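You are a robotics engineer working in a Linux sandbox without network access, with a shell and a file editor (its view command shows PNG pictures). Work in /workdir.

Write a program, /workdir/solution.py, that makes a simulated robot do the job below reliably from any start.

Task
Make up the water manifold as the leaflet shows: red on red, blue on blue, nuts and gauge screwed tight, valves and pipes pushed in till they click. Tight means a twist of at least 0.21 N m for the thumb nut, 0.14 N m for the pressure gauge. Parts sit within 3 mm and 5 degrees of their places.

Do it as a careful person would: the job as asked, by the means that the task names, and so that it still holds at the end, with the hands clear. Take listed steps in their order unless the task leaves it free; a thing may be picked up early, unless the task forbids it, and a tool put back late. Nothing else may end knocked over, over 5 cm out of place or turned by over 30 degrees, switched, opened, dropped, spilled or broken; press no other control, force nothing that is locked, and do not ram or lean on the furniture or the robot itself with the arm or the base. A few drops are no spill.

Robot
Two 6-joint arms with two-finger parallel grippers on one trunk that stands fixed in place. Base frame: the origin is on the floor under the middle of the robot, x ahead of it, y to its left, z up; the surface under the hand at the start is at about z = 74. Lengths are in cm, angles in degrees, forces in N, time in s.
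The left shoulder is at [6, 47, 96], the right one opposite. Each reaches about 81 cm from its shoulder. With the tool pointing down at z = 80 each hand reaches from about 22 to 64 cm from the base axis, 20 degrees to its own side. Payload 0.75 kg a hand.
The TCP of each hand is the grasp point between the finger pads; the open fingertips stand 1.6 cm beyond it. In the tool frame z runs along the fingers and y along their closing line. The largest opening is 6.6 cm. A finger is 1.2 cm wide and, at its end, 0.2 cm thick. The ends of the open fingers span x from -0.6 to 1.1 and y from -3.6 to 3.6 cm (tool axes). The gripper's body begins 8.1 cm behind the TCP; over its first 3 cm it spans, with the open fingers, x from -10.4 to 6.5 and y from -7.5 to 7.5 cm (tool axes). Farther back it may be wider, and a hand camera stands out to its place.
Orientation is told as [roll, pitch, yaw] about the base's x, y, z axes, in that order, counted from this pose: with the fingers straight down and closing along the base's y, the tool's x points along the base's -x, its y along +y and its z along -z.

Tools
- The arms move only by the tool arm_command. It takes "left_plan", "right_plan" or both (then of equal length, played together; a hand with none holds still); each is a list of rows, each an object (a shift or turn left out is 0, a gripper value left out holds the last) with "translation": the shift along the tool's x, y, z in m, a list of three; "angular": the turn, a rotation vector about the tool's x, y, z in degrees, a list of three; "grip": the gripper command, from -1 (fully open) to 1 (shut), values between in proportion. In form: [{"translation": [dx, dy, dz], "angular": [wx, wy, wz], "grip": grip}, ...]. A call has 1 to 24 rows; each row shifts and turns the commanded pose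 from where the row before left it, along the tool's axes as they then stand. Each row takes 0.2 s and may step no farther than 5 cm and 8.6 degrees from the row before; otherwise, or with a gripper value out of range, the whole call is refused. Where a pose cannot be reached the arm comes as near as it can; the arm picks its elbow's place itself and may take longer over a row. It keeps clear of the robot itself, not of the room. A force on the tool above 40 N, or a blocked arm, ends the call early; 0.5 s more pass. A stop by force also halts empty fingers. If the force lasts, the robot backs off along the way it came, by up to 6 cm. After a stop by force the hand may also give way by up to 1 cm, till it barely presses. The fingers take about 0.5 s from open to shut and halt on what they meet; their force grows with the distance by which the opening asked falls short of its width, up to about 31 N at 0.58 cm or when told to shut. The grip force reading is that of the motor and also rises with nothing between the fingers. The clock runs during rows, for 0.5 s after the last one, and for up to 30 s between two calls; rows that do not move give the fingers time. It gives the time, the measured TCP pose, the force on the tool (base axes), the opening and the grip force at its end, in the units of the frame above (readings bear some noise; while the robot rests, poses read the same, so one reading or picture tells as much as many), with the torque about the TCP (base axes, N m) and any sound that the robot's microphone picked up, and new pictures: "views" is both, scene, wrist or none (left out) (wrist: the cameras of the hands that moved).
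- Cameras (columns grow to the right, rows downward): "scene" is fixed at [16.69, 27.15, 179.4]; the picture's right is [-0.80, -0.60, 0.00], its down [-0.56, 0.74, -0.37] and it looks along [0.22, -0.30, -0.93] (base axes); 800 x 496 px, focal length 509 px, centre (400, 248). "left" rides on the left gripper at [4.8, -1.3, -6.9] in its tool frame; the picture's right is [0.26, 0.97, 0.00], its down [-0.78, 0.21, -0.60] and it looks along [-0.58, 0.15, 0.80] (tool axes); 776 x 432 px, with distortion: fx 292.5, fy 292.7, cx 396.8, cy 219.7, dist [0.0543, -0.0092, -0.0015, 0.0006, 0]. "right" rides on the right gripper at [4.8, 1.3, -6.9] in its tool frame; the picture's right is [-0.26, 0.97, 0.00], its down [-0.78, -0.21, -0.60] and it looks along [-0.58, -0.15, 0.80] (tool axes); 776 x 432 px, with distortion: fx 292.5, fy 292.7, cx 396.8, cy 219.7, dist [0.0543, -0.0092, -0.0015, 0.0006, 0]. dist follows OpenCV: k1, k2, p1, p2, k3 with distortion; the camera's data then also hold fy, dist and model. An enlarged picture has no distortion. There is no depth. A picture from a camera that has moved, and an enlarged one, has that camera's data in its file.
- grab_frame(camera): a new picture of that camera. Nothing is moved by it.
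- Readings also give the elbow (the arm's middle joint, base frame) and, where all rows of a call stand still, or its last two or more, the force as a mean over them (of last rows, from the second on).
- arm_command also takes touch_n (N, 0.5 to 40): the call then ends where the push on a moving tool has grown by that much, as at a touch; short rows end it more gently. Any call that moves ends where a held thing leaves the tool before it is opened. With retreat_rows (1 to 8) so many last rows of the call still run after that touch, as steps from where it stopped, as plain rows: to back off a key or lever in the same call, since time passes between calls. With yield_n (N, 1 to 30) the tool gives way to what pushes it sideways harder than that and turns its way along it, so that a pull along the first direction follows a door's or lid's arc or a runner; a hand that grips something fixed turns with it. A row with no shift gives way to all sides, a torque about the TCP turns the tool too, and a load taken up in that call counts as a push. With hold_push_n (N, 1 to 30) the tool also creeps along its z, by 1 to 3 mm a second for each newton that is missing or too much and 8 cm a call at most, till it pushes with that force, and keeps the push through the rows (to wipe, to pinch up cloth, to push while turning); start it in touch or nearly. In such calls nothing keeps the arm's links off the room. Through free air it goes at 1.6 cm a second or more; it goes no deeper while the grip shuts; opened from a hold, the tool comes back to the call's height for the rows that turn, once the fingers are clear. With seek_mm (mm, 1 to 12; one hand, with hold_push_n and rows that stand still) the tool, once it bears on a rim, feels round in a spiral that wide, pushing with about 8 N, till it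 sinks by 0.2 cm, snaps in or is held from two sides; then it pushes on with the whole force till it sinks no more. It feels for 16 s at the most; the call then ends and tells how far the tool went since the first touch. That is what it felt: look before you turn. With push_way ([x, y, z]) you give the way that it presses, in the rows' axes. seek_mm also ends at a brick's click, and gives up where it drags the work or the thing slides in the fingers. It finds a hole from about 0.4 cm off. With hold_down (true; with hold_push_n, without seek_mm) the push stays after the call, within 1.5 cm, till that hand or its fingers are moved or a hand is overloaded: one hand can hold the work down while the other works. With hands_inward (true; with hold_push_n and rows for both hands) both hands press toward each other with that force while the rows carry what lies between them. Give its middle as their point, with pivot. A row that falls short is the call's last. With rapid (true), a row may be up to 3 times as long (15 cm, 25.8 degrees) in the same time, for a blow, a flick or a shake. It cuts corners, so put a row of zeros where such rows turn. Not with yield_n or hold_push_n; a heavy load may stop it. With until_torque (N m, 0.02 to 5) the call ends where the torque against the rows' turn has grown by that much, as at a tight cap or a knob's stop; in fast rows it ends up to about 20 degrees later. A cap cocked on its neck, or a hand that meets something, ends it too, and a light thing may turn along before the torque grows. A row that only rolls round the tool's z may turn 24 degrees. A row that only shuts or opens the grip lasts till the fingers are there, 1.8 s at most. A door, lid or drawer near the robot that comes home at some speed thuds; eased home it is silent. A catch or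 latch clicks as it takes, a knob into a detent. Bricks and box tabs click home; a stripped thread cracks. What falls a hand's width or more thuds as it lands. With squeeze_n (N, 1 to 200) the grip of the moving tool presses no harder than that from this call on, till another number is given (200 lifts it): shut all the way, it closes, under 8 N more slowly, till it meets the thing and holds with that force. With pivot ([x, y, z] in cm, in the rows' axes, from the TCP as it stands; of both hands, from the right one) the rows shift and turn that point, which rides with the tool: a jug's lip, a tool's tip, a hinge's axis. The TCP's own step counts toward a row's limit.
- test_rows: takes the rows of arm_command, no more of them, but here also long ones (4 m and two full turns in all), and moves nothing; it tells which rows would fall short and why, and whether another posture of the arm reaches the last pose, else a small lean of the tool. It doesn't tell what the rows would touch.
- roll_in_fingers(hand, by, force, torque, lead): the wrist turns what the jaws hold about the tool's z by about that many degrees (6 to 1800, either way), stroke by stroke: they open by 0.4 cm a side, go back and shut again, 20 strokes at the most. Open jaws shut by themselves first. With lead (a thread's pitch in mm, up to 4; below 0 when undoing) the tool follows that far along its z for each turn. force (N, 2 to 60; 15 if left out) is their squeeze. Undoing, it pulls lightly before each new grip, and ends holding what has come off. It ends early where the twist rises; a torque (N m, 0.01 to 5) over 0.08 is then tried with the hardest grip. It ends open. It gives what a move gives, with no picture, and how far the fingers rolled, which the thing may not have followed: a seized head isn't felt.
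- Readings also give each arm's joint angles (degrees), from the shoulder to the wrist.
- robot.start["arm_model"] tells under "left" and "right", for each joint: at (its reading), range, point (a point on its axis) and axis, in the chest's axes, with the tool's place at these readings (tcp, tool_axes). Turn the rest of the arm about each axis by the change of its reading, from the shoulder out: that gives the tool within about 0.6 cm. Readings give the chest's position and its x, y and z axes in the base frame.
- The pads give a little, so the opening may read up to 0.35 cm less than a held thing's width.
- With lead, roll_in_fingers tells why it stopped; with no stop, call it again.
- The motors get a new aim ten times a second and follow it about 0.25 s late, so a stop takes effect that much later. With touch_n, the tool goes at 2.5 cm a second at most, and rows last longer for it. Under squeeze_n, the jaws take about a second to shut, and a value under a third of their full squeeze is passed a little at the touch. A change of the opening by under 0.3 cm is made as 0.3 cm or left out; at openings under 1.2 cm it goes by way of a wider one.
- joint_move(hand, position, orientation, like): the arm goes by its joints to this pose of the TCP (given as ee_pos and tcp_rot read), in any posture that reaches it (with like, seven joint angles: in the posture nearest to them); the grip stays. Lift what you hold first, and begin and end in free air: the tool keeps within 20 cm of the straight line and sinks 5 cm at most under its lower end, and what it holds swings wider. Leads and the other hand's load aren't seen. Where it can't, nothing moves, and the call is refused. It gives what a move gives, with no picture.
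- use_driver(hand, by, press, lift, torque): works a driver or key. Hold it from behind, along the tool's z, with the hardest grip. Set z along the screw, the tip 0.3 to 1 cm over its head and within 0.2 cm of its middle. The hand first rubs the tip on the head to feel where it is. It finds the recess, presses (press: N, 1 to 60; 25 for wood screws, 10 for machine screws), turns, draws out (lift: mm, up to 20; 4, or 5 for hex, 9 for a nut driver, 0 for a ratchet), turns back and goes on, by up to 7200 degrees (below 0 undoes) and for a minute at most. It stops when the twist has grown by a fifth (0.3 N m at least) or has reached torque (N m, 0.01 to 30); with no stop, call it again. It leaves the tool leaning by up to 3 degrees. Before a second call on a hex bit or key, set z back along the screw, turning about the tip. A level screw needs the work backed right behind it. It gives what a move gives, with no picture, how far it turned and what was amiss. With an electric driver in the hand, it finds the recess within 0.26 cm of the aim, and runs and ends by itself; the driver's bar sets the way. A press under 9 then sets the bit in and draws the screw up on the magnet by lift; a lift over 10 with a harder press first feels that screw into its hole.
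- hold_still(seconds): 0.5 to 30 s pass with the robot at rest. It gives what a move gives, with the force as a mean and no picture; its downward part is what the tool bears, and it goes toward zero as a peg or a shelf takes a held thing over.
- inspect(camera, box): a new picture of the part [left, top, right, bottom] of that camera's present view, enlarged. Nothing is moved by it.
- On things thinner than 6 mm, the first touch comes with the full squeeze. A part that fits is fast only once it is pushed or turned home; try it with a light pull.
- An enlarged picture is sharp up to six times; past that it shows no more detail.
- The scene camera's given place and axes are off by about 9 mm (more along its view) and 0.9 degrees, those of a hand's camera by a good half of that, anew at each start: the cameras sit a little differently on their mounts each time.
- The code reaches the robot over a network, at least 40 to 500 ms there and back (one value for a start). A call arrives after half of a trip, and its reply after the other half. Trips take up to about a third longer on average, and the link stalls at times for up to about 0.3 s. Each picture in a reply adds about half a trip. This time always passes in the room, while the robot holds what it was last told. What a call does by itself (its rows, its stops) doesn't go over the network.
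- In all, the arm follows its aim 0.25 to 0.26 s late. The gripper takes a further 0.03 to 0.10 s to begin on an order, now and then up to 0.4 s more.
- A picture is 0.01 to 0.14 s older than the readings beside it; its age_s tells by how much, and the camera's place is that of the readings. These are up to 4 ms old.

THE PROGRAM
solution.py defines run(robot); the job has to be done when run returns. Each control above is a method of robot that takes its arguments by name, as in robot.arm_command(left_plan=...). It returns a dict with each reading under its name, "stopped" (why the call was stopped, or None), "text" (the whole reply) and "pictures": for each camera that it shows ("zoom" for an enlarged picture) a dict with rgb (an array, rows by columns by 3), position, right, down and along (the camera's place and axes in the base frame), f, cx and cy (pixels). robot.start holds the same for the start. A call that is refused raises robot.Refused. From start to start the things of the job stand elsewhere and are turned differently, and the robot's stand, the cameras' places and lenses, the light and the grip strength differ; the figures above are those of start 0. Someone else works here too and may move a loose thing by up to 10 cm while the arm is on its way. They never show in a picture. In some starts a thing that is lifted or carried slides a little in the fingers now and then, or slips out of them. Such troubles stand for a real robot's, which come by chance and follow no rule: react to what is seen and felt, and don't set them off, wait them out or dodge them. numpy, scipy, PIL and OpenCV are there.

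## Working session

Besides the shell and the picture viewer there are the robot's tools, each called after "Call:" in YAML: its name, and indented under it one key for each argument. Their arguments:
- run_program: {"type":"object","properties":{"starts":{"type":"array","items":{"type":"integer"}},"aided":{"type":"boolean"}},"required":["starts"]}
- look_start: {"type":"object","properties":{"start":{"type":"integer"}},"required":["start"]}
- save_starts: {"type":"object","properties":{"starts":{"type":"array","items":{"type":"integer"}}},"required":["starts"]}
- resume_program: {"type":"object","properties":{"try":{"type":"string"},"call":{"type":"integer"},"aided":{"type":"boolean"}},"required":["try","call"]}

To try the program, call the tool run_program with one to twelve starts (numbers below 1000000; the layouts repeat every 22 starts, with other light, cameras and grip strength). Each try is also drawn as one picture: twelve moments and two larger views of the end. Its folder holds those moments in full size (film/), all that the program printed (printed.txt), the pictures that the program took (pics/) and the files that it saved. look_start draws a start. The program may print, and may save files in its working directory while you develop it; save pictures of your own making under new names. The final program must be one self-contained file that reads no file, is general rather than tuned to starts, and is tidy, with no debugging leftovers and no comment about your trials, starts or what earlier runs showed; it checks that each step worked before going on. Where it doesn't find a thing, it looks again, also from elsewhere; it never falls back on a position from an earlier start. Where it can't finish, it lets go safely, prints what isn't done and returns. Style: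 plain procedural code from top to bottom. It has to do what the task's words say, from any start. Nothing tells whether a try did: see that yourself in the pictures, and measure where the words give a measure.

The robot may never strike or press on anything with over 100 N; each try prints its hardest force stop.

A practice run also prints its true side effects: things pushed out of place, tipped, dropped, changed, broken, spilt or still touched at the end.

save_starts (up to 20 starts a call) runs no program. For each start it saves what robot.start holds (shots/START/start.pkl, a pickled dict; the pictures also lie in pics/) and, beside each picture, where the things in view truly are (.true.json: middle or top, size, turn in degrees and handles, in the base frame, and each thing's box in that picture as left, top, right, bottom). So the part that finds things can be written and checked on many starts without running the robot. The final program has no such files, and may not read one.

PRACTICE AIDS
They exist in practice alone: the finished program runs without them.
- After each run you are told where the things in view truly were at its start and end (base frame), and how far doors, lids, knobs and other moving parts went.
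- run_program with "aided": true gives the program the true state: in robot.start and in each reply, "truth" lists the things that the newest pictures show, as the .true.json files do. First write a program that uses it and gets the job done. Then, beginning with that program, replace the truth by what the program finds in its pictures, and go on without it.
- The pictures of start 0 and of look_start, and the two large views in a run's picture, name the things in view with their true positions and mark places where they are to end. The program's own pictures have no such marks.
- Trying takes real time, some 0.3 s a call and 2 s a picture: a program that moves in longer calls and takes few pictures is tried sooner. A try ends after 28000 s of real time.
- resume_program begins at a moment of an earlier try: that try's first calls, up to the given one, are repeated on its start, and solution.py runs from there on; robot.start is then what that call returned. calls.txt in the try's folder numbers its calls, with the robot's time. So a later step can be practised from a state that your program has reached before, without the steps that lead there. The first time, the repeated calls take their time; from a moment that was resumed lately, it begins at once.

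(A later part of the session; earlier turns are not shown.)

```bash
cd /workdir && ls && wc -l src/*.py dev/*.py && cat dev/build.sh && tail -60 runs/016_start0/debug.txt
```

```text
dev
pics
runs
shots
solution.py
src
start0
tab.py
view
    84 src/a_geom.py
    52 src/b_arm_model.py
   121 src/c_rays.py
   150 src/d_parts.py
   218 src/e_fit.py
    83 src/g_room.py
   331 src/h_hands.py
   213 src/i_plan.py
   239 src/j_skills.py
    69 dev/aid.py
    66 dev/ba.py
    36 dev/e10.py
    21 dev/e11.py
    23 dev/e12.py
    13 dev/e13.py
    44 dev/e8.py
    21 dev/e9.py
     9 dev/ed.py
    19 dev/lib.py
     9 dev/lib2.py
    34 dev/m1.py
    15 dev/m2.py
    30 dev/m3.py
    22 dev/m4.py
    11 dev/m5.py
    12 dev/m6.py
    36 dev/m7.py
    12 dev/m8.py
    11 dev/mont.py
    48 dev/pshapes.py
    24 dev/t1.py
    21 dev/t2.py
    25 dev/t3.py
    27 dev/w0.py
    48 dev/x0.py
     7 dev/z1.py
    21 dev/z2.py
     6 dev/z3.py
  2231 total
#!/bin/bash
# usage: build.sh [extra dev files...]
cd /workdir; cat src/*.py "$@" > solution.py; python3 -c "import ast;ast.parse(open('/workdir/solution.py').read())" && wc -l solution.py
#177 353s   settle 0.08 [ 0.05  0.05  0.1  -0.   -0.11  0.05]
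#178 354s look 680 0.87 [-0.03 -0.02 -0.06 -0.02  0.09  0.05]
#178 354s   focus nut 87 0.89 [-0.15  0.1  -0.09 -0.    0.    0.17]
#179 356s   settle 0.08 [-0.07  0.   -0.08 -0.02  0.11 -0.03]
#181 358s look 381 0.85 [0.02 0.01 0.01 0.02 0.   0.01]
#181 358s   focus nut 103 0.85 [ 0.01  0.05  0.05 -0.    0.    0.08]
#182 360s   settle 0.03 [ 0.03  0.02 -0.    0.04 -0.05  0.05]
#183 361s gripped 3.08 [ 0.06 -0.02  0.01 -0.16 -0.13  0.05]
#185 363s look 254 0.86 [-0.01 -0.   -0.    0.05  0.02  0.05]
#185 363s held 83 0.99 [-0.04  0.03  0.05 -0.08  0.51 -0.87]
#187 369s look 571 0.81 [-0.01 -0.   -0.01 -0.08  0.05  0.05]
#187 369s   focus board 394 0.80 [-0.1   0.18  0.    0.   -0.   -0.18]
#187 369s held 81 0.91 [ 0.07 -0.01 -0.15  0.02 -0.18  0.46]
#187 369s aim 0.41
#188 371s   settle 0.03 [-0.03 -0.01  0.01  0.19 -0.08 -0.01]
#189 372s look 551 0.83 [-0.02  0.02  0.   -0.06  0.02  0.03]
#189 372s   focus board 382 0.84 [-0.02  0.02 -0.   -0.   -0.   -0.08]
#189 372s held 82 0.95 [ 0.03 -0.01 -0.05 -0.   -0.01  0.2 ]
#189 372s aim 0.47
#190 374s   settle 0.14 [-0.11 -0.07 -0.01 -0.21  0.12  0.02]
#191 375s   settle 0.10 [-0.04  0.07 -0.09  0.15  0.11 -0.09]
#192 376s look 547 0.82 [-0.01  0.02 -0.   -0.08 -0.01 -0.01]
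#192 376s   focus board 375 0.81 [ 0.01 -0.   -0.    0.    0.    0.19]
#192 376s held 78 0.97 [-0.   -0.    0.01  0.    0.13  0.06]
#192 376s aim 0.11
#193 378s   settle 0.07 [ 0.07  0.02  0.05  0.07 -0.    0.14]
#194 380s lower to 0.60 at 1.27 [ 0.22 -0.23  0.67 -0.55 -0.68  0.14] [-0.02  1.86  0.78 -0.13 -0.28  0.32]
#195 384s wiggle to 0.60 at 0.80 [ 0.06 -0.04  0.2  -0.08  0.07  0.13] [ 0.06 -1.23  0.72  0.08 -0.56  0.11]
#200 397s look 940 0.88 [-0.04 -0.   -0.04  0.06 -0.02  0.04]
#200 397s   focus nut 68 0.94 [ 0.01  0.01  0.   -0.01  0.03 -0.  ]
#200 397s centred, left 0.71
#201 403s stroke 0 2.53 3.13 [-0.05, -0.06, 0.02]
#203 411s stroke 1 2.54 3.04 [0.21, 0.27, 0.08]
#205 419s stroke 2 2.54 2.94 [0.3, 0.17, -0.02]
#207 424s look 934 0.89 [-0.01 -0.02 -0.04  0.07 -0.03  0.01]
#207 424s   focus nut 67 0.93 [-0.07  0.04 -0.07 -0.01  0.02  0.1 ]
#208 426s   settle 0.13 [-0.04  0.1  -0.16  0.28  0.11  0.02]
#209 427s   settle 0.07 [-0.02 -0.06  0.05 -0.03  0.07  0.01]
#209 427s centred, left 0.40
#210 432s stroke 3 2.45 2.92 [0.22, 0.25, 0.08]
#212 441s stroke 4 2.45 3.15 [0.11, 0.2, 0.08]
#214 450s stroke 5 2.51 3.01 [0.26, 0.15, 0.06]
#216 454s look 923 0.88 [-0.06  0.   -0.05  0.07 -0.01  0.05]
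#216 454s   focus nut 61 0.93 [ 0.1   0.01 -0.11 -0.    0.   -0.12]
#217 456s   settle 0.07 [ 0.07 -0.02  0.03 -0.1   0.07  0.02]
#217 456s centred, left 0.05
#218 462s == arm_command stopped: stopped in row 11 (left hand): the torque grew by the amount asked; the commanded pose is now the measured one heard: None
#218 462s stroke 6 1.68 3.04 [0.03, -0.13, -0.14]
#220 465s look 806 0.88 [-0.05  0.02 -0.02 -0.16 -0.07  0.08]
#220 465s   focus nut 70 0.94 [ 0.07 -0.01  0.05  0.01 -0.01 -0.18]
#220 465s centred, left 0.02
#224 470s twist 0.26 -71.71 1.71 3.04
#227 474s twist 0.26 -70.82 1.89 3.04
#230 477s twist 0.40 -70.12 2.30 3.04
#234 482s look 913 0.89 [-0.03  0.    0.01 -0.02  0.01 -0.02]
#234 482s   focus nut 55 0.91 [ 0.06  0.04  0.07 -0.05 -0.04 -0.1 ]
#234 482s == put nut True [-0.01  0.08  0.07  0.01 -0.06 -0.1 ]
#234 482s == take nut right 1.49 lean 0.00
#240 500s look 129 0.16 [0. 0. 0. 0. 0. 0.]
#241 502s look 130 0.15 [0. 0. 0. 0. 0. 0.]
```

```bash
cd /workdir && cat src/a_geom.py src/b_arm_model.py src/c_rays.py src/d_parts.py
```

```text
"""Assembles the water manifold of the leaflet with two arms.

Every part has a small solid model. The models are fitted to the edges in the pictures: in the scene camera to
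find the parts, in the hand cameras to find where the hand and the part in it truly are. Lengths are in cm.
"""
from functools import cache
from itertools import product
from types import SimpleNamespace as Record

import cv2
import numpy as np
from scipy.spatial import ConvexHull
from scipy.spatial.transform import Rotation

# ---------------------------------------------------------------- poses

X, Y, Z = np.eye(3)


def unit(v):
    return np.asarray(v, float) / np.linalg.norm(v, axis=-1, keepdims=True)


def turn(vector):
    """Rotation matrix of a rotation vector in degrees."""
    return cv2.Rodrigues(np.radians(np.asarray(vector, float)))[0]


def turn_vector(rotation):
    return Rotation.from_matrix(rotation).as_rotvec(degrees=True)


def pose(position=(0, 0, 0), rotation=np.eye(3)):
    matrix = np.eye(4)
    matrix[:3, :3], matrix[:3, 3] = rotation, position
    return matrix


def flat_pose(x, y, z, yaw=0.0):
    return pose((x, y, z), turn(Z * yaw))


def inverse(matrix):
    return pose(-matrix[:3, :3].T @ matrix[:3, 3], matrix[:3, :3].T)


def apply(matrix, points):
    return np.asarray(points) @ matrix[:3, :3].T + matrix[:3, 3]


def shifted(matrix, shift):
    return pose(matrix[:3, 3] + shift, matrix[:3, :3])


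def twist_pose(twist):
    return pose(twist[:3], turn(twist[3:]))


def pose_twist(matrix):
    return np.r_[matrix[:3, 3], turn_vector(matrix[:3, :3])]


def about(frame, twist):
    """The move that shifts and turns things by a twist that is given in the frame's axes."""
    return frame @ twist_pose(twist) @ inverse(frame)


def yaw_of(matrix):
    return np.degrees(np.arctan2(matrix[1, 0], matrix[0, 0]))


def wrap(angle, period=360.0):
    return (angle + period / 2) % period - period / 2


def angle_between(a, b):
    return np.degrees(np.arccos(np.clip(unit(a) @ unit(b), -1, 1)))


def gap(a, b):
    """Distance and angle between two poses."""
    return np.linalg.norm(a[:3, 3] - b[:3, 3]), np.linalg.norm(turn_vector(a[:3, :3].T @ b[:3, :3]))


# ---------------------------------------------------------------- the arm's geometry

TOOL_DOWN = np.diag([-1.0, 1.0, -1.0])
JOINT_LOW, JOINT_HIGH = np.array([-175, -104, 2, -175, -105, -175]), np.array([175, 70, 178, 175, 126, 175])
UPPER_ARM, UPPER_BEND, FOREARM, HAND_LENGTH = 30.6, 11.3, 30.0, 20.0


def tool_rotation(azimuth, lean=0.0):
    """The tool pointing down, its camera behind it as seen along the azimuth, and its tip leaning that way."""
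    return turn(Z * azimuth) @ turn(Y * -lean) @ TOOL_DOWN


def forward(shoulder, joints):
    """The tool's pose at these joint angles, and a point and the direction of each joint's axis."""
    frame, points, axes = pose(shoulder), [], []
    bends = joints + np.array([0, UPPER_BEND, -UPPER_BEND, 0, 0, 0])
    for axis, angle, length in zip((Z, Y, Y, Z, Y, Z), bends, (0, UPPER_ARM, FOREARM, 0, HAND_LENGTH, 0)):
        points.append(frame[:3, 3])
        axes.append(frame[:3, :3] @ axis)
        frame = frame @ pose(rotation=turn(axis * angle)) @ pose(Z * length)
    return frame, np.array(points), np.array(axes)


def jacobian(shoulder, joints):
    """The tool's shift and turn, in the base's axes, for one degree of each joint."""
    tool, points, axes = forward(shoulder, joints)
    return np.r_[np.radians(np.cross(axes, tool[:3, 3] - points)).T, axes.T]


def backward(shoulder, tools):
    """Joint angles (elbow up, wrist not flipped) for one tool pose or many, and the reach that is left."""
    wrist = tools[..., :3, 3] - HAND_LENGTH * tools[..., :3, 2] - shoulder
    away = np.linalg.norm(wrist, axis=-1)
    waist = np.arctan2(wrist[..., 1], wrist[..., 0])
    elbow = np.arccos(np.clip((away ** 2 - UPPER_ARM ** 2 - FOREARM ** 2) / (2 * UPPER_ARM * FOREARM), -1, 1))
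    upper = np.arccos(wrist[..., 2] / away) - np.arctan2(FOREARM * np.sin(elbow), UPPER_ARM + FOREARM * np.cos(elbow))
    forearm = Rotation.from_euler('ZY', np.stack([waist, upper + elbow], -1).reshape(-1, 2)).inv().as_matrix()
    rest = forearm.reshape(*waist.shape, 3, 3) @ tools[..., :3, :3]
    angles = np.stack([waist, upper, elbow, np.arctan2(rest[..., 1, 2], rest[..., 0, 2]),
                       np.arccos(np.clip(rest[..., 2, 2], -1, 1)), np.arctan2(rest[..., 2, 1], -rest[..., 2, 0])], -1)
    return np.degrees(angles) - np.array([0, UPPER_BEND, -UPPER_BEND, 0, 0, 0]), UPPER_ARM + FOREARM - away


def base_twist(start, end):
    """The shift and turn from one pose to another, in the base's axes."""
    return np.r_[end[:3, 3] - start[:3, 3], turn_vector(end[:3, :3] @ start[:3, :3].T)]


def twisted(matrix, twist):
    return pose(matrix[:3, 3] + twist[:3], turn(twist[3:]) @ matrix[:3, :3])


# ---------------------------------------------------------------- solid models

WOOD, RED, BLUE, BRASS, COPPER, WHITE, BLACK, STEEL, HOLE, BORE, HAND, SILVER, PAPER, ANY = range(14)
ALONG_X, ALONG_Y = turn(Y * 90), turn(X * -90)


def lathe(profile, at=(0, 0, 0), axes=np.eye(3)):
    """A solid of revolution from rows (radius, height, material of the surface up to the next row)."""
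    return 'lathe', pose(at, axes), profile


def prism(outline, bottom, top, material, at=(0, 0, 0), axes=np.eye(3), top_outline=None):
    low = np.c_[outline, [bottom] * len(outline)]
    high = np.c_[outline if top_outline is None else top_outline, [top] * len(outline)]
    return 'prism', pose(at, axes), (low, high, material)


def rectangle(x, y):
    return [(x[0], y[0]), (x[1], y[0]), (x[1], y[1]), (x[0], y[1])]


def box(x, y, z, material):
    return prism(rectangle(x, y), *z, material)


def polygon(sides, radius, phase=0.0):
    angles = np.radians(phase + np.arange(sides) * 360 / sides)
    return radius * np.c_[np.cos(angles), np.sin(angles)]


def steps(length, spacing=0.12):
    count = max(2, int(length / spacing + 0.37))
    return (np.arange(count) + 0.5) / count


def make_shape(solids):
    """Turns solids into surfaces for casting rays and into points along their sharp edges."""
    bands, planes, materials, edges, corners = [], [], [], [np.zeros((0, 6))], []
    for kind, frame, data in solids:
        if kind == 'lathe':
            for (r0, z0, material), (r1, z1, _) in zip(data, data[1:]):
                bands.append([*frame[:3, 3], *frame[:3, 2], r0, z0, r1, z1 + 1e-4 * (z0 == z1), material])
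            for radius, height, _ in data:
                corners += list(apply(frame, np.c_[polygon(4, radius * 1.42), [height] * 4]))
                if radius > 0:
                    angles = 2 * np.pi * steps(2 * np.pi * radius)
                    ring = np.c_[np.cos(angles), np.sin(angles), 0 * angles]
                    edges.append(np.c_[apply(frame, radius * ring + Z * height), np.cross(Z, ring) @ frame[:3, :3].T])
            continue
        low, high = apply(frame, data[0]), apply(frame, data[1])
        for starts, ends in ((low, np.roll(low, 1, 0)), (high, np.roll(high, 1, 0)), (low, high)):
            for a, b in zip(starts, ends):
                along = steps(np.linalg.norm(b - a))[:, None]
                edges.append(np.c_[a + along * (b - a), np.tile(unit(b - a), (len(along), 1))])
        planes.append(np.unique(ConvexHull(np.r_[low, high]).equations.round(5), axis=0))
        materials.append(data[2])
        corners += [*low, *high]
    most = max([len(p) for p in planes], default=1)
    planes = np.array([np.resize(p, (most, 4)) for p in planes]).reshape(-1, most, 4)
    return Record(bands=np.array(bands).reshape(-1, 11), planes=planes, materials=np.array(materials, int),
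                  edges=np.concatenate(edges), low=np.min(corners, 0), high=np.max(corners, 0))


def hit_shape(shape, eye, rays):
    """Distance to the first surface along each unit ray, in the shape's frame, and that surface's material."""
    distances = []
    if len(shape.bands):
        offset, axis = eye - shape.bands[:, :3], shape.bands[:, 3:6]
        r0, z0, r1, z1 = shape.bands[:, 6:10].T
        slope, height, climb = (r1 - r0) / (z1 - z0), (offset * axis).sum(1), rays @ axis.T
        radius = r0 + slope * (height - z0)
        a = 1 - climb ** 2 * (1 + slope ** 2)
        b = rays @ offset.T - climb * (height + slope * radius)
        root = np.sqrt(b * b - a * ((offset ** 2).sum(1) - height ** 2 - radius ** 2))
        both = np.stack([(-b - root) / a, (root - b) / a])
        level = height + both * climb
        distances.append(np.where((both > 0) & ((level - z0) * (level - z1) <= 0), both, np.inf).min(0))
    if len(shape.planes):
        closing = np.einsum('kmi,ni->mnk', shape.planes[..., :3], rays, optimize=True)
        crossing = -(shape.planes[..., :3] @ eye + shape.planes[..., 3]).T[:, None] / closing
        enter = np.where(closing < 0, crossing, -np.inf).max(0)
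        leave = np.where(closing >= 0, crossing, np.inf).min(0)
        distances.append(np.where((enter < leave) & (enter > 0), enter, np.inf))
    distances = np.concatenate(distances, 1)
    first = distances.argmin(1)
    return distances[np.arange(len(rays)), first], np.r_[shape.bands[:, 10].astype(int), shape.materials][first]


def cast(things, eye, rays):
    """Distance, material and index of the first thing along each unit ray from the eye."""
    distance, material, owner = np.full(len(rays), np.inf), np.full(len(rays), ANY), np.full(len(rays), -1)
    with np.errstate(divide='ignore', invalid='ignore'):
        for index, thing in enumerate(things):
            local_eye, local = apply(inverse(thing.pose), eye), rays @ thing.pose[:3, :3]
            a, b = (thing.shape.low - local_eye) / local, (thing.shape.high - local_eye) / local
            enter, leave = np.minimum(a, b).max(1), np.maximum(a, b).min(1)
            near = np.flatnonzero((enter <= leave) & (leave > 0) & (enter < distance))
            if len(near):
                found, surface = hit_shape(thing.shape, local_eye, local[near])
                nearer = found < distance[near]
                near = near[nearer]
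                distance[near], material[near], owner[near] = found[nearer], surface[nearer], index
    return distance, material, owner


def outline_points(thing, eye):
    """Points and tangents along a thing's sharp edges and along the silhouettes of its cylinders."""
    local_eye, rows = apply(inverse(thing.pose), eye), [thing.shape.edges]
    for band in thing.shape.bands:
        centre, axis, (r0, z0, r1, z1) = band[:3], band[3:6], band[6:10]
        across = local_eye - centre - axis * ((local_eye - centre) @ axis)
        away = np.linalg.norm(across)
        if r0 == r1 and away > r0 * 1.05:
            along = (z0 + steps(abs(z1 - z0)) * (z1 - z0))[:, None] * axis + centre
            for side in (-1, 1):
                out = (across * r0 + side * np.sqrt(away ** 2 - r0 ** 2) * np.cross(axis, across)) / away ** 2
                rows.append(np.c_[along + r0 * out, np.tile(axis, (len(along), 1))])
    rows = np.concatenate(rows)
    return apply(thing.pose, rows[:, :3]), rows[:, 3:] @ thing.pose[:3, :3].T


# ---------------------------------------------------------------- the kit and the hand

TABLE, TRAY_HEIGHT, BOARD_HEIGHT = 74.0, 2.4, 2.0
STUD_X, ROW_Y, STUD_TOP, BLOCK_HEIGHT = 12.8, 5.5, 8.7, 4.1
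PORT_X, GAUGE_X, PORT_TOP, GAUGE_PORT_TOP, VALVE_TOP, SOCKET_DEPTH = (-2.9, 2.9, 8.7), -8.7, 6.0, 5.2, 7.6, 2.0
SIDE = {RED: -1, BLUE: 1}
SUNK = {'valve': 2.0, 'pipe': 2.1, 'gauge': 1.0}
TIGHT = {'nut': 0.21, 'gauge': 0.14}
NAMES = {RED: 'red ', BLUE: 'blue ', None: ''}


def socket(bottom, top, at=(0, 0, 0)):
    return lathe([(1.2, bottom, BRASS), (1.2, top - 0.55, SILVER), (1.27, top - 0.55, SILVER), (1.27, top - 0.12, SILVER),
                  (1.2, top - 0.12, BRASS), (1.2, top, BRASS), (0.95, top, BRASS), (0.8, top - 0.15, BORE),
                  (0.8, top - SOCKET_DEPTH, BORE), (0, top - SOCKET_DEPTH, BORE)], at)


def dark_hole(radius, x, y, top):
    return lathe([(radius, top + 0.01, HOLE), (0, top + 0.01, HOLE)], (x, y, 0))


def board_solids(_):
    top = BOARD_HEIGHT
    solids = [box((-16.5, 16.5), (-10, 10), (0, top), WOOD)]
    solids += [box((-10, 10), (side * 3.125, side * 7.875), (top, top + 0.02), colour) for colour, side in SIDE.items()]
    for x in (-STUD_X, STUD_X):
        solids += [lathe([(0.35, top, ANY), (0.35, STUD_TOP - 1.35, STEEL), (0.38, STUD_TOP - 1.3, STEEL),
                          (0.38, STUD_TOP - 0.2, STEEL), (0.27, STUD_TOP, STEEL), (0, STUD_TOP, STEEL)], (x, 0, 0)),
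                   prism(polygon(6, 0.68), top, top + 0.6, ANY, (x, 0, 0))]
        for y in (-ROW_Y, ROW_Y):
            for side in (-1, 1):
                solids += [box((x - 1.52, x + 1.52), (y + side * 1.67, y + side * 2.0), (top, top + 0.94), BLACK),
                           box((x + side * 1.18, x + side * 1.52), (y - 2.0, y + 2.0), (top, top + 0.94), BLACK)]
    return solids


def header_solids(colour):
    axis = (0, 0, 2.6)
    solids = [lathe([(1.2, -11.75, COPPER), (1.2, 11.75, COPPER)], axis, ALONG_X),
              lathe([(1.1, 13.85, colour), (1.1, 16.1, colour), (0, 16.1, colour)], axis, ALONG_X),
              prism(polygon(6, 1.25, 30), -14.7, -13.85, BRASS, axis, ALONG_X)]
    for x in (-STUD_X, STUD_X):
        solids += [box((x - 1.06, x + 1.06), (-1.55, 1.55), (0, BLOCK_HEIGHT), colour),
                   lathe([(0.3, BLOCK_HEIGHT, colour), (0.3, 4.6, colour), (0.15, 4.8, colour), (0, 4.8, colour)], (x, 0, 0))]
    solids += [socket(3.2, PORT_TOP, (x, 0, 0)) for x in PORT_X]
    if colour == RED:
        return solids + [prism(polygon(6, 1.1, 30), 3.4, 5.1, BRASS, (GAUGE_X, 0, 0))]
    top = GAUGE_PORT_TOP
    return solids + [lathe([(1.07, 3.2, BRASS), (1.07, top, BRASS), (0.77, top, BRASS), (0.65, top - 0.12, BORE),
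                            (0.65, top - 1.2, BORE), (0, top - 1.2, BORE)], (GAUGE_X, 0, 0))]


def valve_solids(colour):
    return [lathe([(0, 0, COPPER), (0.75, 0, COPPER), (0.75, 2.0, COPPER)]), prism(polygon(6, 1.2), 2.0, 3.2, BRASS),
            lathe([(1.2, 3.2, BRASS), (1.2, 3.64, colour), (1.2, 4.55, BRASS)]), socket(4.55, VALVE_TOP),
            box((-0.6, 0.6), (-2.42, -1.95), (2.68, 5.9), colour),
            lathe([(0.3, -1.95, BRASS), (0.3, -1.1, BRASS)], (0, 0, 3.9), ALONG_Y)]


def pipe_solids(colour):
    return [lathe([(0, 0, colour), (0.75, 0, colour), (0.75, 8.86, WHITE), (0.92, 8.86, WHITE), (0.92, 10, WHITE), (0, 10, WHITE)])]


def nut_solids(_):
    return [lathe([(0.42, 0, BRASS), (0.85, 0, BRASS), (0.85, 0.5, BLACK), (1.54, 0.5, BLACK), (1.54, 1.55, BLACK),
                   (1.42, 1.7, BLACK), (0, 1.7, BLACK)]), dark_hole(0.42, 0, 0, -0.02)]


def bar_solids(_):
    holes = ((0.4, -ROW_Y), (0.46, 0), (0.4, ROW_Y))
    return [box((-1.2, 1.2), (-6.8, 6.8), (0, 1.2), STEEL)] + [dark_hole(r, 0, y, top) for r, y in holes for top in (-0.02, 1.2)]


def gauge_solids(_):
    return [lathe([(0, 0, BRASS), (0.58, 0, BRASS), (0.58, 1.0, BRASS), (0.8, 1.0, BRASS), (0.8, 2.2, BLACK),
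                   (2.4, 2.2, BLACK), (2.4, 4.15, BLACK), (2.18, 4.25, WHITE), (0, 4.25, WHITE)])]


def tray_slots(colour):
    """Where a tray holds its parts, seen from its header's place: kind, pose, and whether it is a hole."""
    side, top = SIDE[colour], TRAY_HEIGHT
    slots = [('header', flat_pose(0, 0, top), False), ('bar', flat_pose(7.7, side * 11.5, top), False),
             ('nut', flat_pose(14, side * 9, top), False)]
    for x in (-12, -5.5, 1):
        slots += [('valve', flat_pose(x, side * 17, 0.4, -90), True), ('pipe', flat_pose(x, side * 10, 0.3), True)]
    return slots + [('gauge', flat_pose(14, side * 17, top - 1.0), True)] * (colour == BLUE)


def tray_solids(colour):
    holes = [dark_hole(0.65 if kind == 'gauge' else 0.85, *slot[:2, 3], TRAY_HEIGHT)
             for kind, slot, hole in tray_slots(colour) if hole]
    return [box((-16.2, 16.8), (SIDE[colour] * -2.7, SIDE[colour] * 20.2), (0, TRAY_HEIGHT), WOOD)] + holes


def leaflet_solids(_):
    return [prism(rectangle((0, 19), (-21, 21)), 0, 28, PAPER, top_outline=rectangle((9.4, 9.6), (-21, 21)))]


def table_solids(_):
    return [box((20, 110), (-85, 85), (-3, 0), WOOD)]


# A finger's cross-sections from its tip back: z, its least and greatest x, and its inner and outer face.
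FINGER = np.array([(1.6, -0.16, 0.82, 0, 0.15), (-3.2, -1.89, 1.82, 0.46, 2.1), (-3.8, -2.1, 2.2, 0.52, 2.2),
                   (-4.6, -2.4, 3.0, 0.6, 2.6), (-5.9, -2.7, 3.0, 0.7, 2.6), (-8.1, -2.3, 2.5, 0.7, 2.6)])
PAD = np.array([0.2, 0, 0.7])


def finger_solids(side, tip_material=HAND):
    outlines = [rectangle(row[1:3], side * row[3:]) for row in FINGER]
    return [prism(outlines[i], FINGER[i, 0], FINGER[i + 1, 0], HAND if i else tip_material, top_outline=outlines[i + 1])
            for i in range(len(FINGER) - 1)]


SOLIDS = {'board': board_solids, 'header': header_solids, 'valve': valve_solids, 'pipe': pipe_solids, 'nut': nut_solids,
          'bar': bar_solids, 'gauge': gauge_solids, 'tray': tray_solids, 'leaflet': leaflet_solids, 'table': table_solids,
          'finger': finger_solids, 'fingertip': lambda side: finger_solids(side, BLACK)}


@cache
def shape_of(kind, colour):
    return make_shape(SOLIDS[kind](colour))


def make_thing(kind, colour=None, at=np.eye(4)):
    """A thing in the room. It rests on its base, if it has one, and moves with that."""
    return Record(kind=kind, colour=colour, shape=shape_of(kind, colour), pose=at, attitude=np.eye(3), base=None,
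                  seat=None, lost=False)


def name_of(thing):
    return NAMES[thing.colour] + thing.kind


def centre_of(thing):
    return apply(thing.pose, (thing.shape.low + thing.shape.high) / 2)


def root_of(thing):
    return thing if thing.base is None else root_of(thing.base)


def of_kind(job, kind):
    return [thing for thing in job.things if thing.kind == kind]


def without(things, left_out):
    return [thing for thing in things if not any(thing is other for other in left_out)]
```

```bash
cd /workdir && cat src/e_fit.py src/g_room.py
```

```text
# ---------------------------------------------------------------- fitting models to pictures

# For each material: its usual colour, and how much its lightness and its two hues vary (on a log scale).
LOOKS = {WOOD: ((185, 145, 100), (0.25, 0.04, 0.05)), RED: ((180, 45, 45), (0.3, 0.2, 0.1)),
         BLUE: ((45, 80, 165), (0.3, 0.12, 0.12)), BRASS: ((165, 115, 35), (0.5, 0.1, 0.2)),
         COPPER: ((180, 90, 45), (0.4, 0.12, 0.12)), WHITE: ((230, 225, 215), (0.2, 0.04, 0.04)),
         BLACK: ((45, 44, 44), (0.25, 0.05, 0.05)), STEEL: ((160, 155, 150), (0.4, 0.05, 0.05)),
         HOLE: ((45, 32, 20), (0.3, 0.1, 0.1)), BORE: ((65, 38, 10), (0.35, 0.15, 0.2)),
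         HAND: ((50, 50, 50), (0.3, 0.05, 0.05)), SILVER: ((200, 190, 175), (0.35, 0.06, 0.08)),
         PAPER: ((190, 180, 165), (0.3, 0.04, 0.05)), ANY: ((185, 145, 100), (0.5, 0.2, 0.2))}


MODEL_FLAW = 0.025


def colour_features(rgb):
    """Lightness and two hues on a log scale, so that an edge looks alike in any light."""
    mix = np.array([[1 / 3, 1 / 3, 1 / 3], [1, -1, 0], [0, 1, -1]], np.float32)
    return np.log(np.asarray(rgb, np.float32) + 25) @ mix.T


COLOUR = colour_features([LOOKS[m][0] for m in sorted(LOOKS)])
SPREAD = np.array([LOOKS[m][1] for m in sorted(LOOKS)])


def make_view(picture):
    """A pinhole view of a picture that the robot sent."""
    rgb, f, cx, cy = picture['rgb'], picture['f'], picture['cx'], picture['cy']
    valid = np.ones(rgb.shape[:2], np.uint8)
    if picture.get('dist') is not None:
        real = np.array([[f, 0, cx - 0.5], [0, picture.get('fy', f), cy - 0.5], [0, 0, 1]])
        ideal = np.array([[f, 0, cx - 0.5], [0, f, cy - 0.5], [0, 0, 1]])
        maps = cv2.initUndistortRectifyMap(real, np.array(picture['dist']), None, ideal, rgb.shape[1::-1], cv2.CV_32FC1)
        rgb = cv2.remap(rgb, *maps, cv2.INTER_LINEAR, borderMode=cv2.BORDER_REPLICATE)
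        valid = cv2.remap(valid, *maps, cv2.INTER_NEAREST)
    axes = Rotation.from_matrix(np.c_[picture['right'], picture['down'], picture['along']]).as_matrix()
    return Record(rgb=rgb, features=colour_features(rgb), f=f, centre=np.array([cx - 0.5, cy - 0.5]),
                  pose=pose(picture['position'], axes), valid=valid)


def project(view, points):
    local = apply(inverse(view.pose), points)
    return view.centre + view.f * local[..., :2] / np.maximum(local[..., 2:], 1e-3)


def pixel_rays(view, pixels):
    return unit(np.c_[(pixels - view.centre) / view.f, np.ones(len(pixels))]) @ view.pose[:3, :3].T


def in_view(view, pixels, margin=3):
    size = np.array(view.valid.shape[::-1])
    inside = ((pixels >= margin) & (pixels < size - margin)).all(-1)
    cell = np.clip(pixels, 0, size - 1).astype(int)
    return inside & (view.valid[cell[..., 1], cell[..., 0]] > 0)


def look_up(image, pixels):
    grid = np.ascontiguousarray(pixels, np.float32)
    return cv2.remap(image, grid, None, cv2.INTER_LINEAR, borderMode=cv2.BORDER_REPLICATE)


def visible_edges(view, group, others, most=1500, spacing=2.5):
    """Where the group's models say that one material meets another in the view, and how that edge should look."""
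    eye, things = view.pose[:3, 3], list(group) + list(others)
    outlines = [outline_points(thing, eye) for thing in group]
    points, tangents = (np.concatenate(rows) for rows in zip(*outlines))
    owner = np.repeat(np.arange(len(group)), [len(rows[0]) for rows in outlines])
    pixels = project(view, points)
    along = project(view, points + 0.12 * tangents) - pixels
    length = np.linalg.norm(along, axis=1) + 1e-9
    normals = np.c_[along[:, 1], -along[:, 0]] / length[:, None]
    share = np.minimum(length / spacing, 1) * in_view(view, pixels) * ((points - eye) @ view.pose[:3, 2] > 2)
    share *= min(1, 4 * most / max(share.sum(), 1))
    keep = np.flatnonzero(np.diff(np.floor(np.cumsum(share)), prepend=0) > 0)

    def beside(offset):
        both = np.r_[pixels[keep] + offset * normals[keep], pixels[keep] - offset * normals[keep]]
        return [values.reshape(2, -1) for values in cast(things, eye, pixel_rays(view, both))]

    distance, sides, hit = beside(0.25)
    away = np.linalg.norm(points[keep] - eye, axis=1)
    good = (sides[0] != sides[1]) & (sides != HAND).all(0) & (hit == owner[keep]).any(0)
    good &= np.abs(distance.min(0) - away) < 0.15 + np.sqrt(away / view.f)
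    keep, sides = keep[good], sides[:, good]
    good = (beside(1.8)[1] == sides).all(0)
    keep, sides = keep[good], sides[:, good]
    step = COLOUR[sides[0]] - COLOUR[sides[1]]
    weights = step / (SPREAD[sides[0]] ** 2 + SPREAD[sides[1]] ** 2 + np.array([0.1, 0.05, 0.05]) ** 2)
    contrast = (weights * step).sum(1)
    good = contrast > 1.5
    keep, weights = keep[good], weights[good] / contrast[good, None]
    return Record(points=points[keep], pixels=pixels[keep], normals=normals[keep], weights=weights.astype(np.float32),
                  owner=owner[keep], index=keep, sides=sides[:, good])


def pixel_motion(view, points, frame):
    """How far each point moves in the picture for a unit of each shift and turn about the frame."""
    local = apply(inverse(view.pose), points)
    by_point = np.zeros((len(points), 2, 3))
    by_point[:, 0, 0] = by_point[:, 1, 1] = 1
    by_point[:, :, 2] = -local[:, :2] / local[:, 2:]
    by_point = by_point * (view.f / local[:, 2, None, None]) @ view.pose[:3, :3].T
    turns = [np.radians(np.cross(axis, points - frame[:3, 3])) for axis in frame[:3, :3].T]
    return np.concatenate([by_point @ frame[:3, :3], by_point @ np.stack(turns, 2)], 2)


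def gradient_images(view, pixels, margin, blur):
    """The smoothed colour gradients around the pixels, scaled so that a full step reads 1, and their corner."""
    low = np.maximum(pixels.min(0) - margin, 0).astype(int)
    high = (pixels.max(0) + margin + 2).astype(int)
    smooth = cv2.GaussianBlur(view.features[low[1]:high[1], low[0]:high[0]], (0, 0), blur)
    scale = 2.5 * np.hypot(blur, 0.9) / 2
    return [cv2.Sobel(smooth, cv2.CV_32F, *order, ksize=1, scale=scale) for order in ((1, 0), (0, 1))], low


def edge_strength(gradients, corner, pixels, normals, weights):
    """How much the picture looks like the expected edge at pixels (edges by trials by 2)."""
    across = sum(look_up(image, pixels - corner) * normals[:, axis, None, None].astype(np.float32)
                 for axis, image in enumerate(gradients))
    return np.einsum('ntc,nc->nt', across, weights)


def search(view, edges, members, free):
    """The amount of a freedom that lays its things' edges best on the picture, by narrowing random trials."""
    chosen = np.flatnonzero(members[edges.owner])
    size = free.spread.shape[1]
    if len(chosen) < 12:
        return np.zeros(size)
    chosen = chosen[np.linspace(0, len(chosen) - 1, min(260, len(chosen))).astype(int)]
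    pixels, normals, weights = edges.pixels[chosen], edges.normals[chosen], edges.weights[chosen]
    motion = pixel_motion(view, edges.points[chosen], free.frame) @ free.spread
    random = np.random.default_rng(0)
    reach = np.sqrt(np.median((motion ** 2).sum((1, 2))))
    trials, blur = random.normal(size=(400 * size, size)), reach / 3.5
    trials[0] = 0
    while True:
        blur = max(blur, 1.0)
        gradients, corner = gradient_images(view, pixels, 3 * reach + 8, blur)
        moved = pixels[:, None] + np.einsum('nij,tj->nti', motion, trials, optimize=True)
        strength = edge_strength(gradients, corner, moved, normals, weights)
        score = np.clip(strength, -0.15, 0.6).mean(0) - 0.004 * (trials ** 2).sum(1)
        best = trials[np.argsort(-score)[:25]]
        if blur <= 1.0:
            return best[0]
        blur /= 1.45
        sharpness = np.einsum('nij,nik->jk', motion, motion) / len(motion) / (0.7 * blur) ** 2 + 5 * np.eye(size)
        trials = np.r_[best, np.repeat(best, 24, 0) + random.multivariate_normal(np.zeros(size), np.linalg.inv(sharpness), 600)]


def edge_offsets(view, edges, reach):
    """For each edge point, the offsets along its normal at which the picture has such an edge, and their strengths."""
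    offsets = np.arange(-reach - 0.5, reach + 0.6, 0.5)
    gradients, corner = gradient_images(view, edges.pixels, reach + 6, 0.8)
    line = edges.pixels[:, None] + offsets[None, :, None] * edges.normals[:, None]
    strength = edge_strength(gradients, corner, line, edges.normals, edges.weights)
    before, middle, after = strength[:, :-2], strength[:, 1:-1], strength[:, 2:]
    peak = (middle >= before) & (middle > after) & (middle > 0.2)
    fine = 0.25 * (before - after) / np.minimum(before - 2 * middle + after, -1e-6)
    return offsets[1:-1] + np.where(peak, fine, 0), np.where(peak, np.minimum(middle, 0.8), 0)


def freedom(things, frame, spread):
    """Things that may move as one body; spread holds the likely shifts and turns about the frame."""
    spread = np.diag(spread) if np.ndim(spread) == 1 else spread
    return Record(things=things, frame=frame, spread=spread[:, spread.any(0)])


def fit(view, things, freedoms, others=(), wide=()):
    """Moves the things within their freedoms, the first outermost, till their edges fit the view.

    The freedoms listed in wide are searched first. The result tells each freedom's move and what stays uncertain
    of the first, and for each thing its pose, the number of its edge points in view and the share that was found.
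    """
    members = np.array([[any(thing is member for member in free.things) for thing in things] for free in freedoms])
    ends = np.cumsum([free.spread.shape[1] for free in freedoms])
    parts = [slice(end - free.spread.shape[1], end) for end, free in zip(ends, freedoms)]
    amount, normal = np.zeros(ends[-1]), np.eye(ends[-1])
    counts, found = np.zeros(len(things)), np.zeros(len(things))

    def placed():
        moves = [about(free.frame, free.spread @ amount[part]) for free, part in zip(freedoms, parts)]
        poses = np.array([thing.pose for thing in things])
        for move, inside in zip(moves[::-1], members[::-1]):
            poses[inside] = move @ poses[inside]
        return moves, poses

    def edges_now():
        return visible_edges(view, [Record(shape=thing.shape, pose=at) for thing, at in zip(things, placed()[1])], others)

    for index in wide:
        amount[parts[index]] = search(view, edges_now(), members[index], freedoms[index])
    for widths in ((3.0, 2.0, 1.5, 1.0), (1.5, 1.0, 0.8, 0.8)):
        edges = edges_now()
        if len(edges.points) < 12:
            break
        offsets, strengths = edge_offsets(view, edges, 2.5 * widths[0])
        slope = np.zeros((len(offsets), len(amount)))
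        for free, part, inside, move in zip(freedoms, parts, members[:, edges.owner], placed()[0]):
            frame = pose(apply(move, free.frame[:3, 3]), free.frame[:3, :3])
            motion = pixel_motion(view, edges.points[inside], frame) @ free.spread
            slope[inside, part] = np.einsum('ni,nij->nj', edges.normals[inside], motion)
        change = np.zeros(len(amount))
        flaw = MODEL_FLAW * view.f / np.linalg.norm(edges.points - view.pose[:3, 3], axis=1, keepdims=True)
        for width in np.hypot(np.repeat(widths, 2)[:, None, None], flaw):
            match = strengths * np.exp(-0.5 * ((offsets - (slope @ change)[:, None]) / width) ** 2)
            match /= (match.sum(1, keepdims=True) + 0.08) * (2 * width) ** 2
            normal = slope.T @ (slope * match.sum(1)[:, None]) + np.eye(len(amount))
            change = np.linalg.solve(normal, slope.T @ (match * offsets).sum(1) - amount)
        amount += change
        hit = ((np.abs(offsets - (slope @ change)[:, None]) < 1.2 + flaw) & (strengths > 0)).any(1)
        counts, found = np.bincount(edges.owner, minlength=len(things)), np.bincount(edges.owner, hit, len(things))
    moves, poses = placed()
    spread = freedoms[0].spread
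    return Record(moves=moves, poses=poses, counts=counts, shares=found / np.maximum(counts, 1), count=counts.sum(),
                  share=found.sum() / max(counts.sum(), 1), strain=np.linalg.norm(amount[parts[0]]),
                  covariance=spread @ np.linalg.inv(normal)[parts[0], parts[0]] @ spread.T)


# ---------------------------------------------------------------- free space

CELL = 0.25
# The boxes of the gripper's body in the tool's frame: rail, camera, motor block and wrist.
HAND_BOXES = (((-2.2, 2.2), (-7.5, 7.5), (-9.3, -6.7)), ((2.2, 6.3), (-2.3, 2.3), (-8.7, -6.5)),
              ((-10.4, -2), (-2.4, 2.4), (-13, -8.7)), ((-3.2, 3.2), (-3.2, 3.2), (-23, -9.3)))


def box_corners(thing):
    return apply(thing.pose, list(product(*zip(thing.shape.low, thing.shape.high))))


def make_room(things):
    """The things' heights as seen from above and, at each level, how far each spot lies beside what is higher."""
    things = [thing for thing in things if thing.kind != 'table']
    corners = np.concatenate([box_corners(thing) for thing in things])
    origin = np.r_[corners.min(0)[:2] - 5, TABLE]
    tops = np.full(((corners.max(0) + 5 - origin)[:2] / CELL).astype(int), TABLE)
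    for thing in things:
        cells = ((box_corners(thing) - origin)[:, :2] / CELL).astype(int)
        x, y = np.mgrid[cells[:, 0].min():cells[:, 0].max() + 1, cells[:, 1].min():cells[:, 1].max() + 1].reshape(2, -1)
        eye = centre_of(thing) + Z * 400
        rays = unit(np.c_[origin[:2] + (np.c_[x, y] + 0.5) * CELL, np.full(len(x), eye[2] - 400)] - eye)
        tops[x, y] = np.maximum(tops[x, y], eye[2] + cast([thing], eye, rays)[0] * rays[:, 2])
    beside = [np.zeros(tops.shape, np.uint8)]
    for level in np.arange(TABLE, tops.max() + CELL, CELL):
        free = cv2.distanceTransform((tops < level + 0.05).astype(np.uint8), cv2.DIST_L2, 5)
        beside.append((np.clip(free, 0.5, 25) * 10 - 5).astype(np.uint8))
    return Record(origin=origin, tops=tops, beside=np.array(beside))


def top_at(room, points):
    cells = np.clip(((points[..., :2] - room.origin[:2]) / CELL).astype(int), 0, np.array(room.tops.shape) - 1)
    return room.tops[cells[..., 0], cells[..., 1]]


def clearance(room, points, radii=0.0):
    """The least sideways gap between balls at these points and the things in the room; 0 or less where they touch."""
    cells = (points - room.origin) / CELL
    cells[..., 2] += 1 - radii / CELL
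    x, y, z = (np.clip(cells[..., axis].astype(int), 0, size - 1) for axis, size in enumerate(np.roll(room.beside.shape, -1)))
    return (room.beside[z, x, y] * (CELL / 10) - radii).min(-1)


def spread_out(poses, points):
    """The points as they lie at each of the poses."""
    return points @ np.swapaxes(poses[:, :3, :3], 1, 2) + poses[:, None, :3, 3]


def finger_section(z):
    """The least and greatest x of a finger, and its inner and outer face, at these z."""
    return [np.interp(-z, -FINGER[:, 0], column) for column in FINGER[:, 1:].T]


@cache
def hand_balls(opening):
    """Points all over the hand in the tool's frame, each with a radius that covers the gaps between them."""
    rows = []
    for z in np.r_[np.arange(1.6, -2.0, -0.5), np.arange(-2.2, -7.5, -0.9)]:
        x0, x1, inner, outer = finger_section(z)
        rows += [(x, side * (opening / 2 + y), z, max(0, -0.05 * z))
                 for x in np.linspace(x0, x1, 4) for y in (inner, outer) for side in (-1, 1)]
    for limits in HAND_BOXES:
        axes = [np.linspace(low + 0.3, high - 0.3, int((high - low) / 1.9) + 2) for low, high in limits]
        rows += [(*point, 0.8) for point in product(*axes) if any(value in axis[[0, -1]] for value, axis in zip(point, axes))]
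    return np.array(rows)


def hand_clearance(room, arm, tools, opening):
    """The gap between the room's things and the hand with its forearm, at each of these tool poses."""
    balls = hand_balls(round(opening, 1))
    wrists = tools[:, :3, 3] - HAND_LENGTH * tools[:, :3, 2]
    forearms = wrists[:, None] + unit(arm.shoulder - wrists)[:, None] * np.arange(0, 25, 4)[:, None]
    return np.minimum(clearance(room, spread_out(tools, balls[:, :3]), balls[:, 3]), clearance(room, forearms, 3.5))


@cache
def skin_of(kind, colour):
    """Points all over a thing, in its own frame."""
    points = np.concatenate([outline_points(make_thing(kind, colour), eye)[0] for eye in 300 * np.eye(3)])
    return points[np.unique(np.round(points / 0.6), axis=0, return_index=True)[1]]
```

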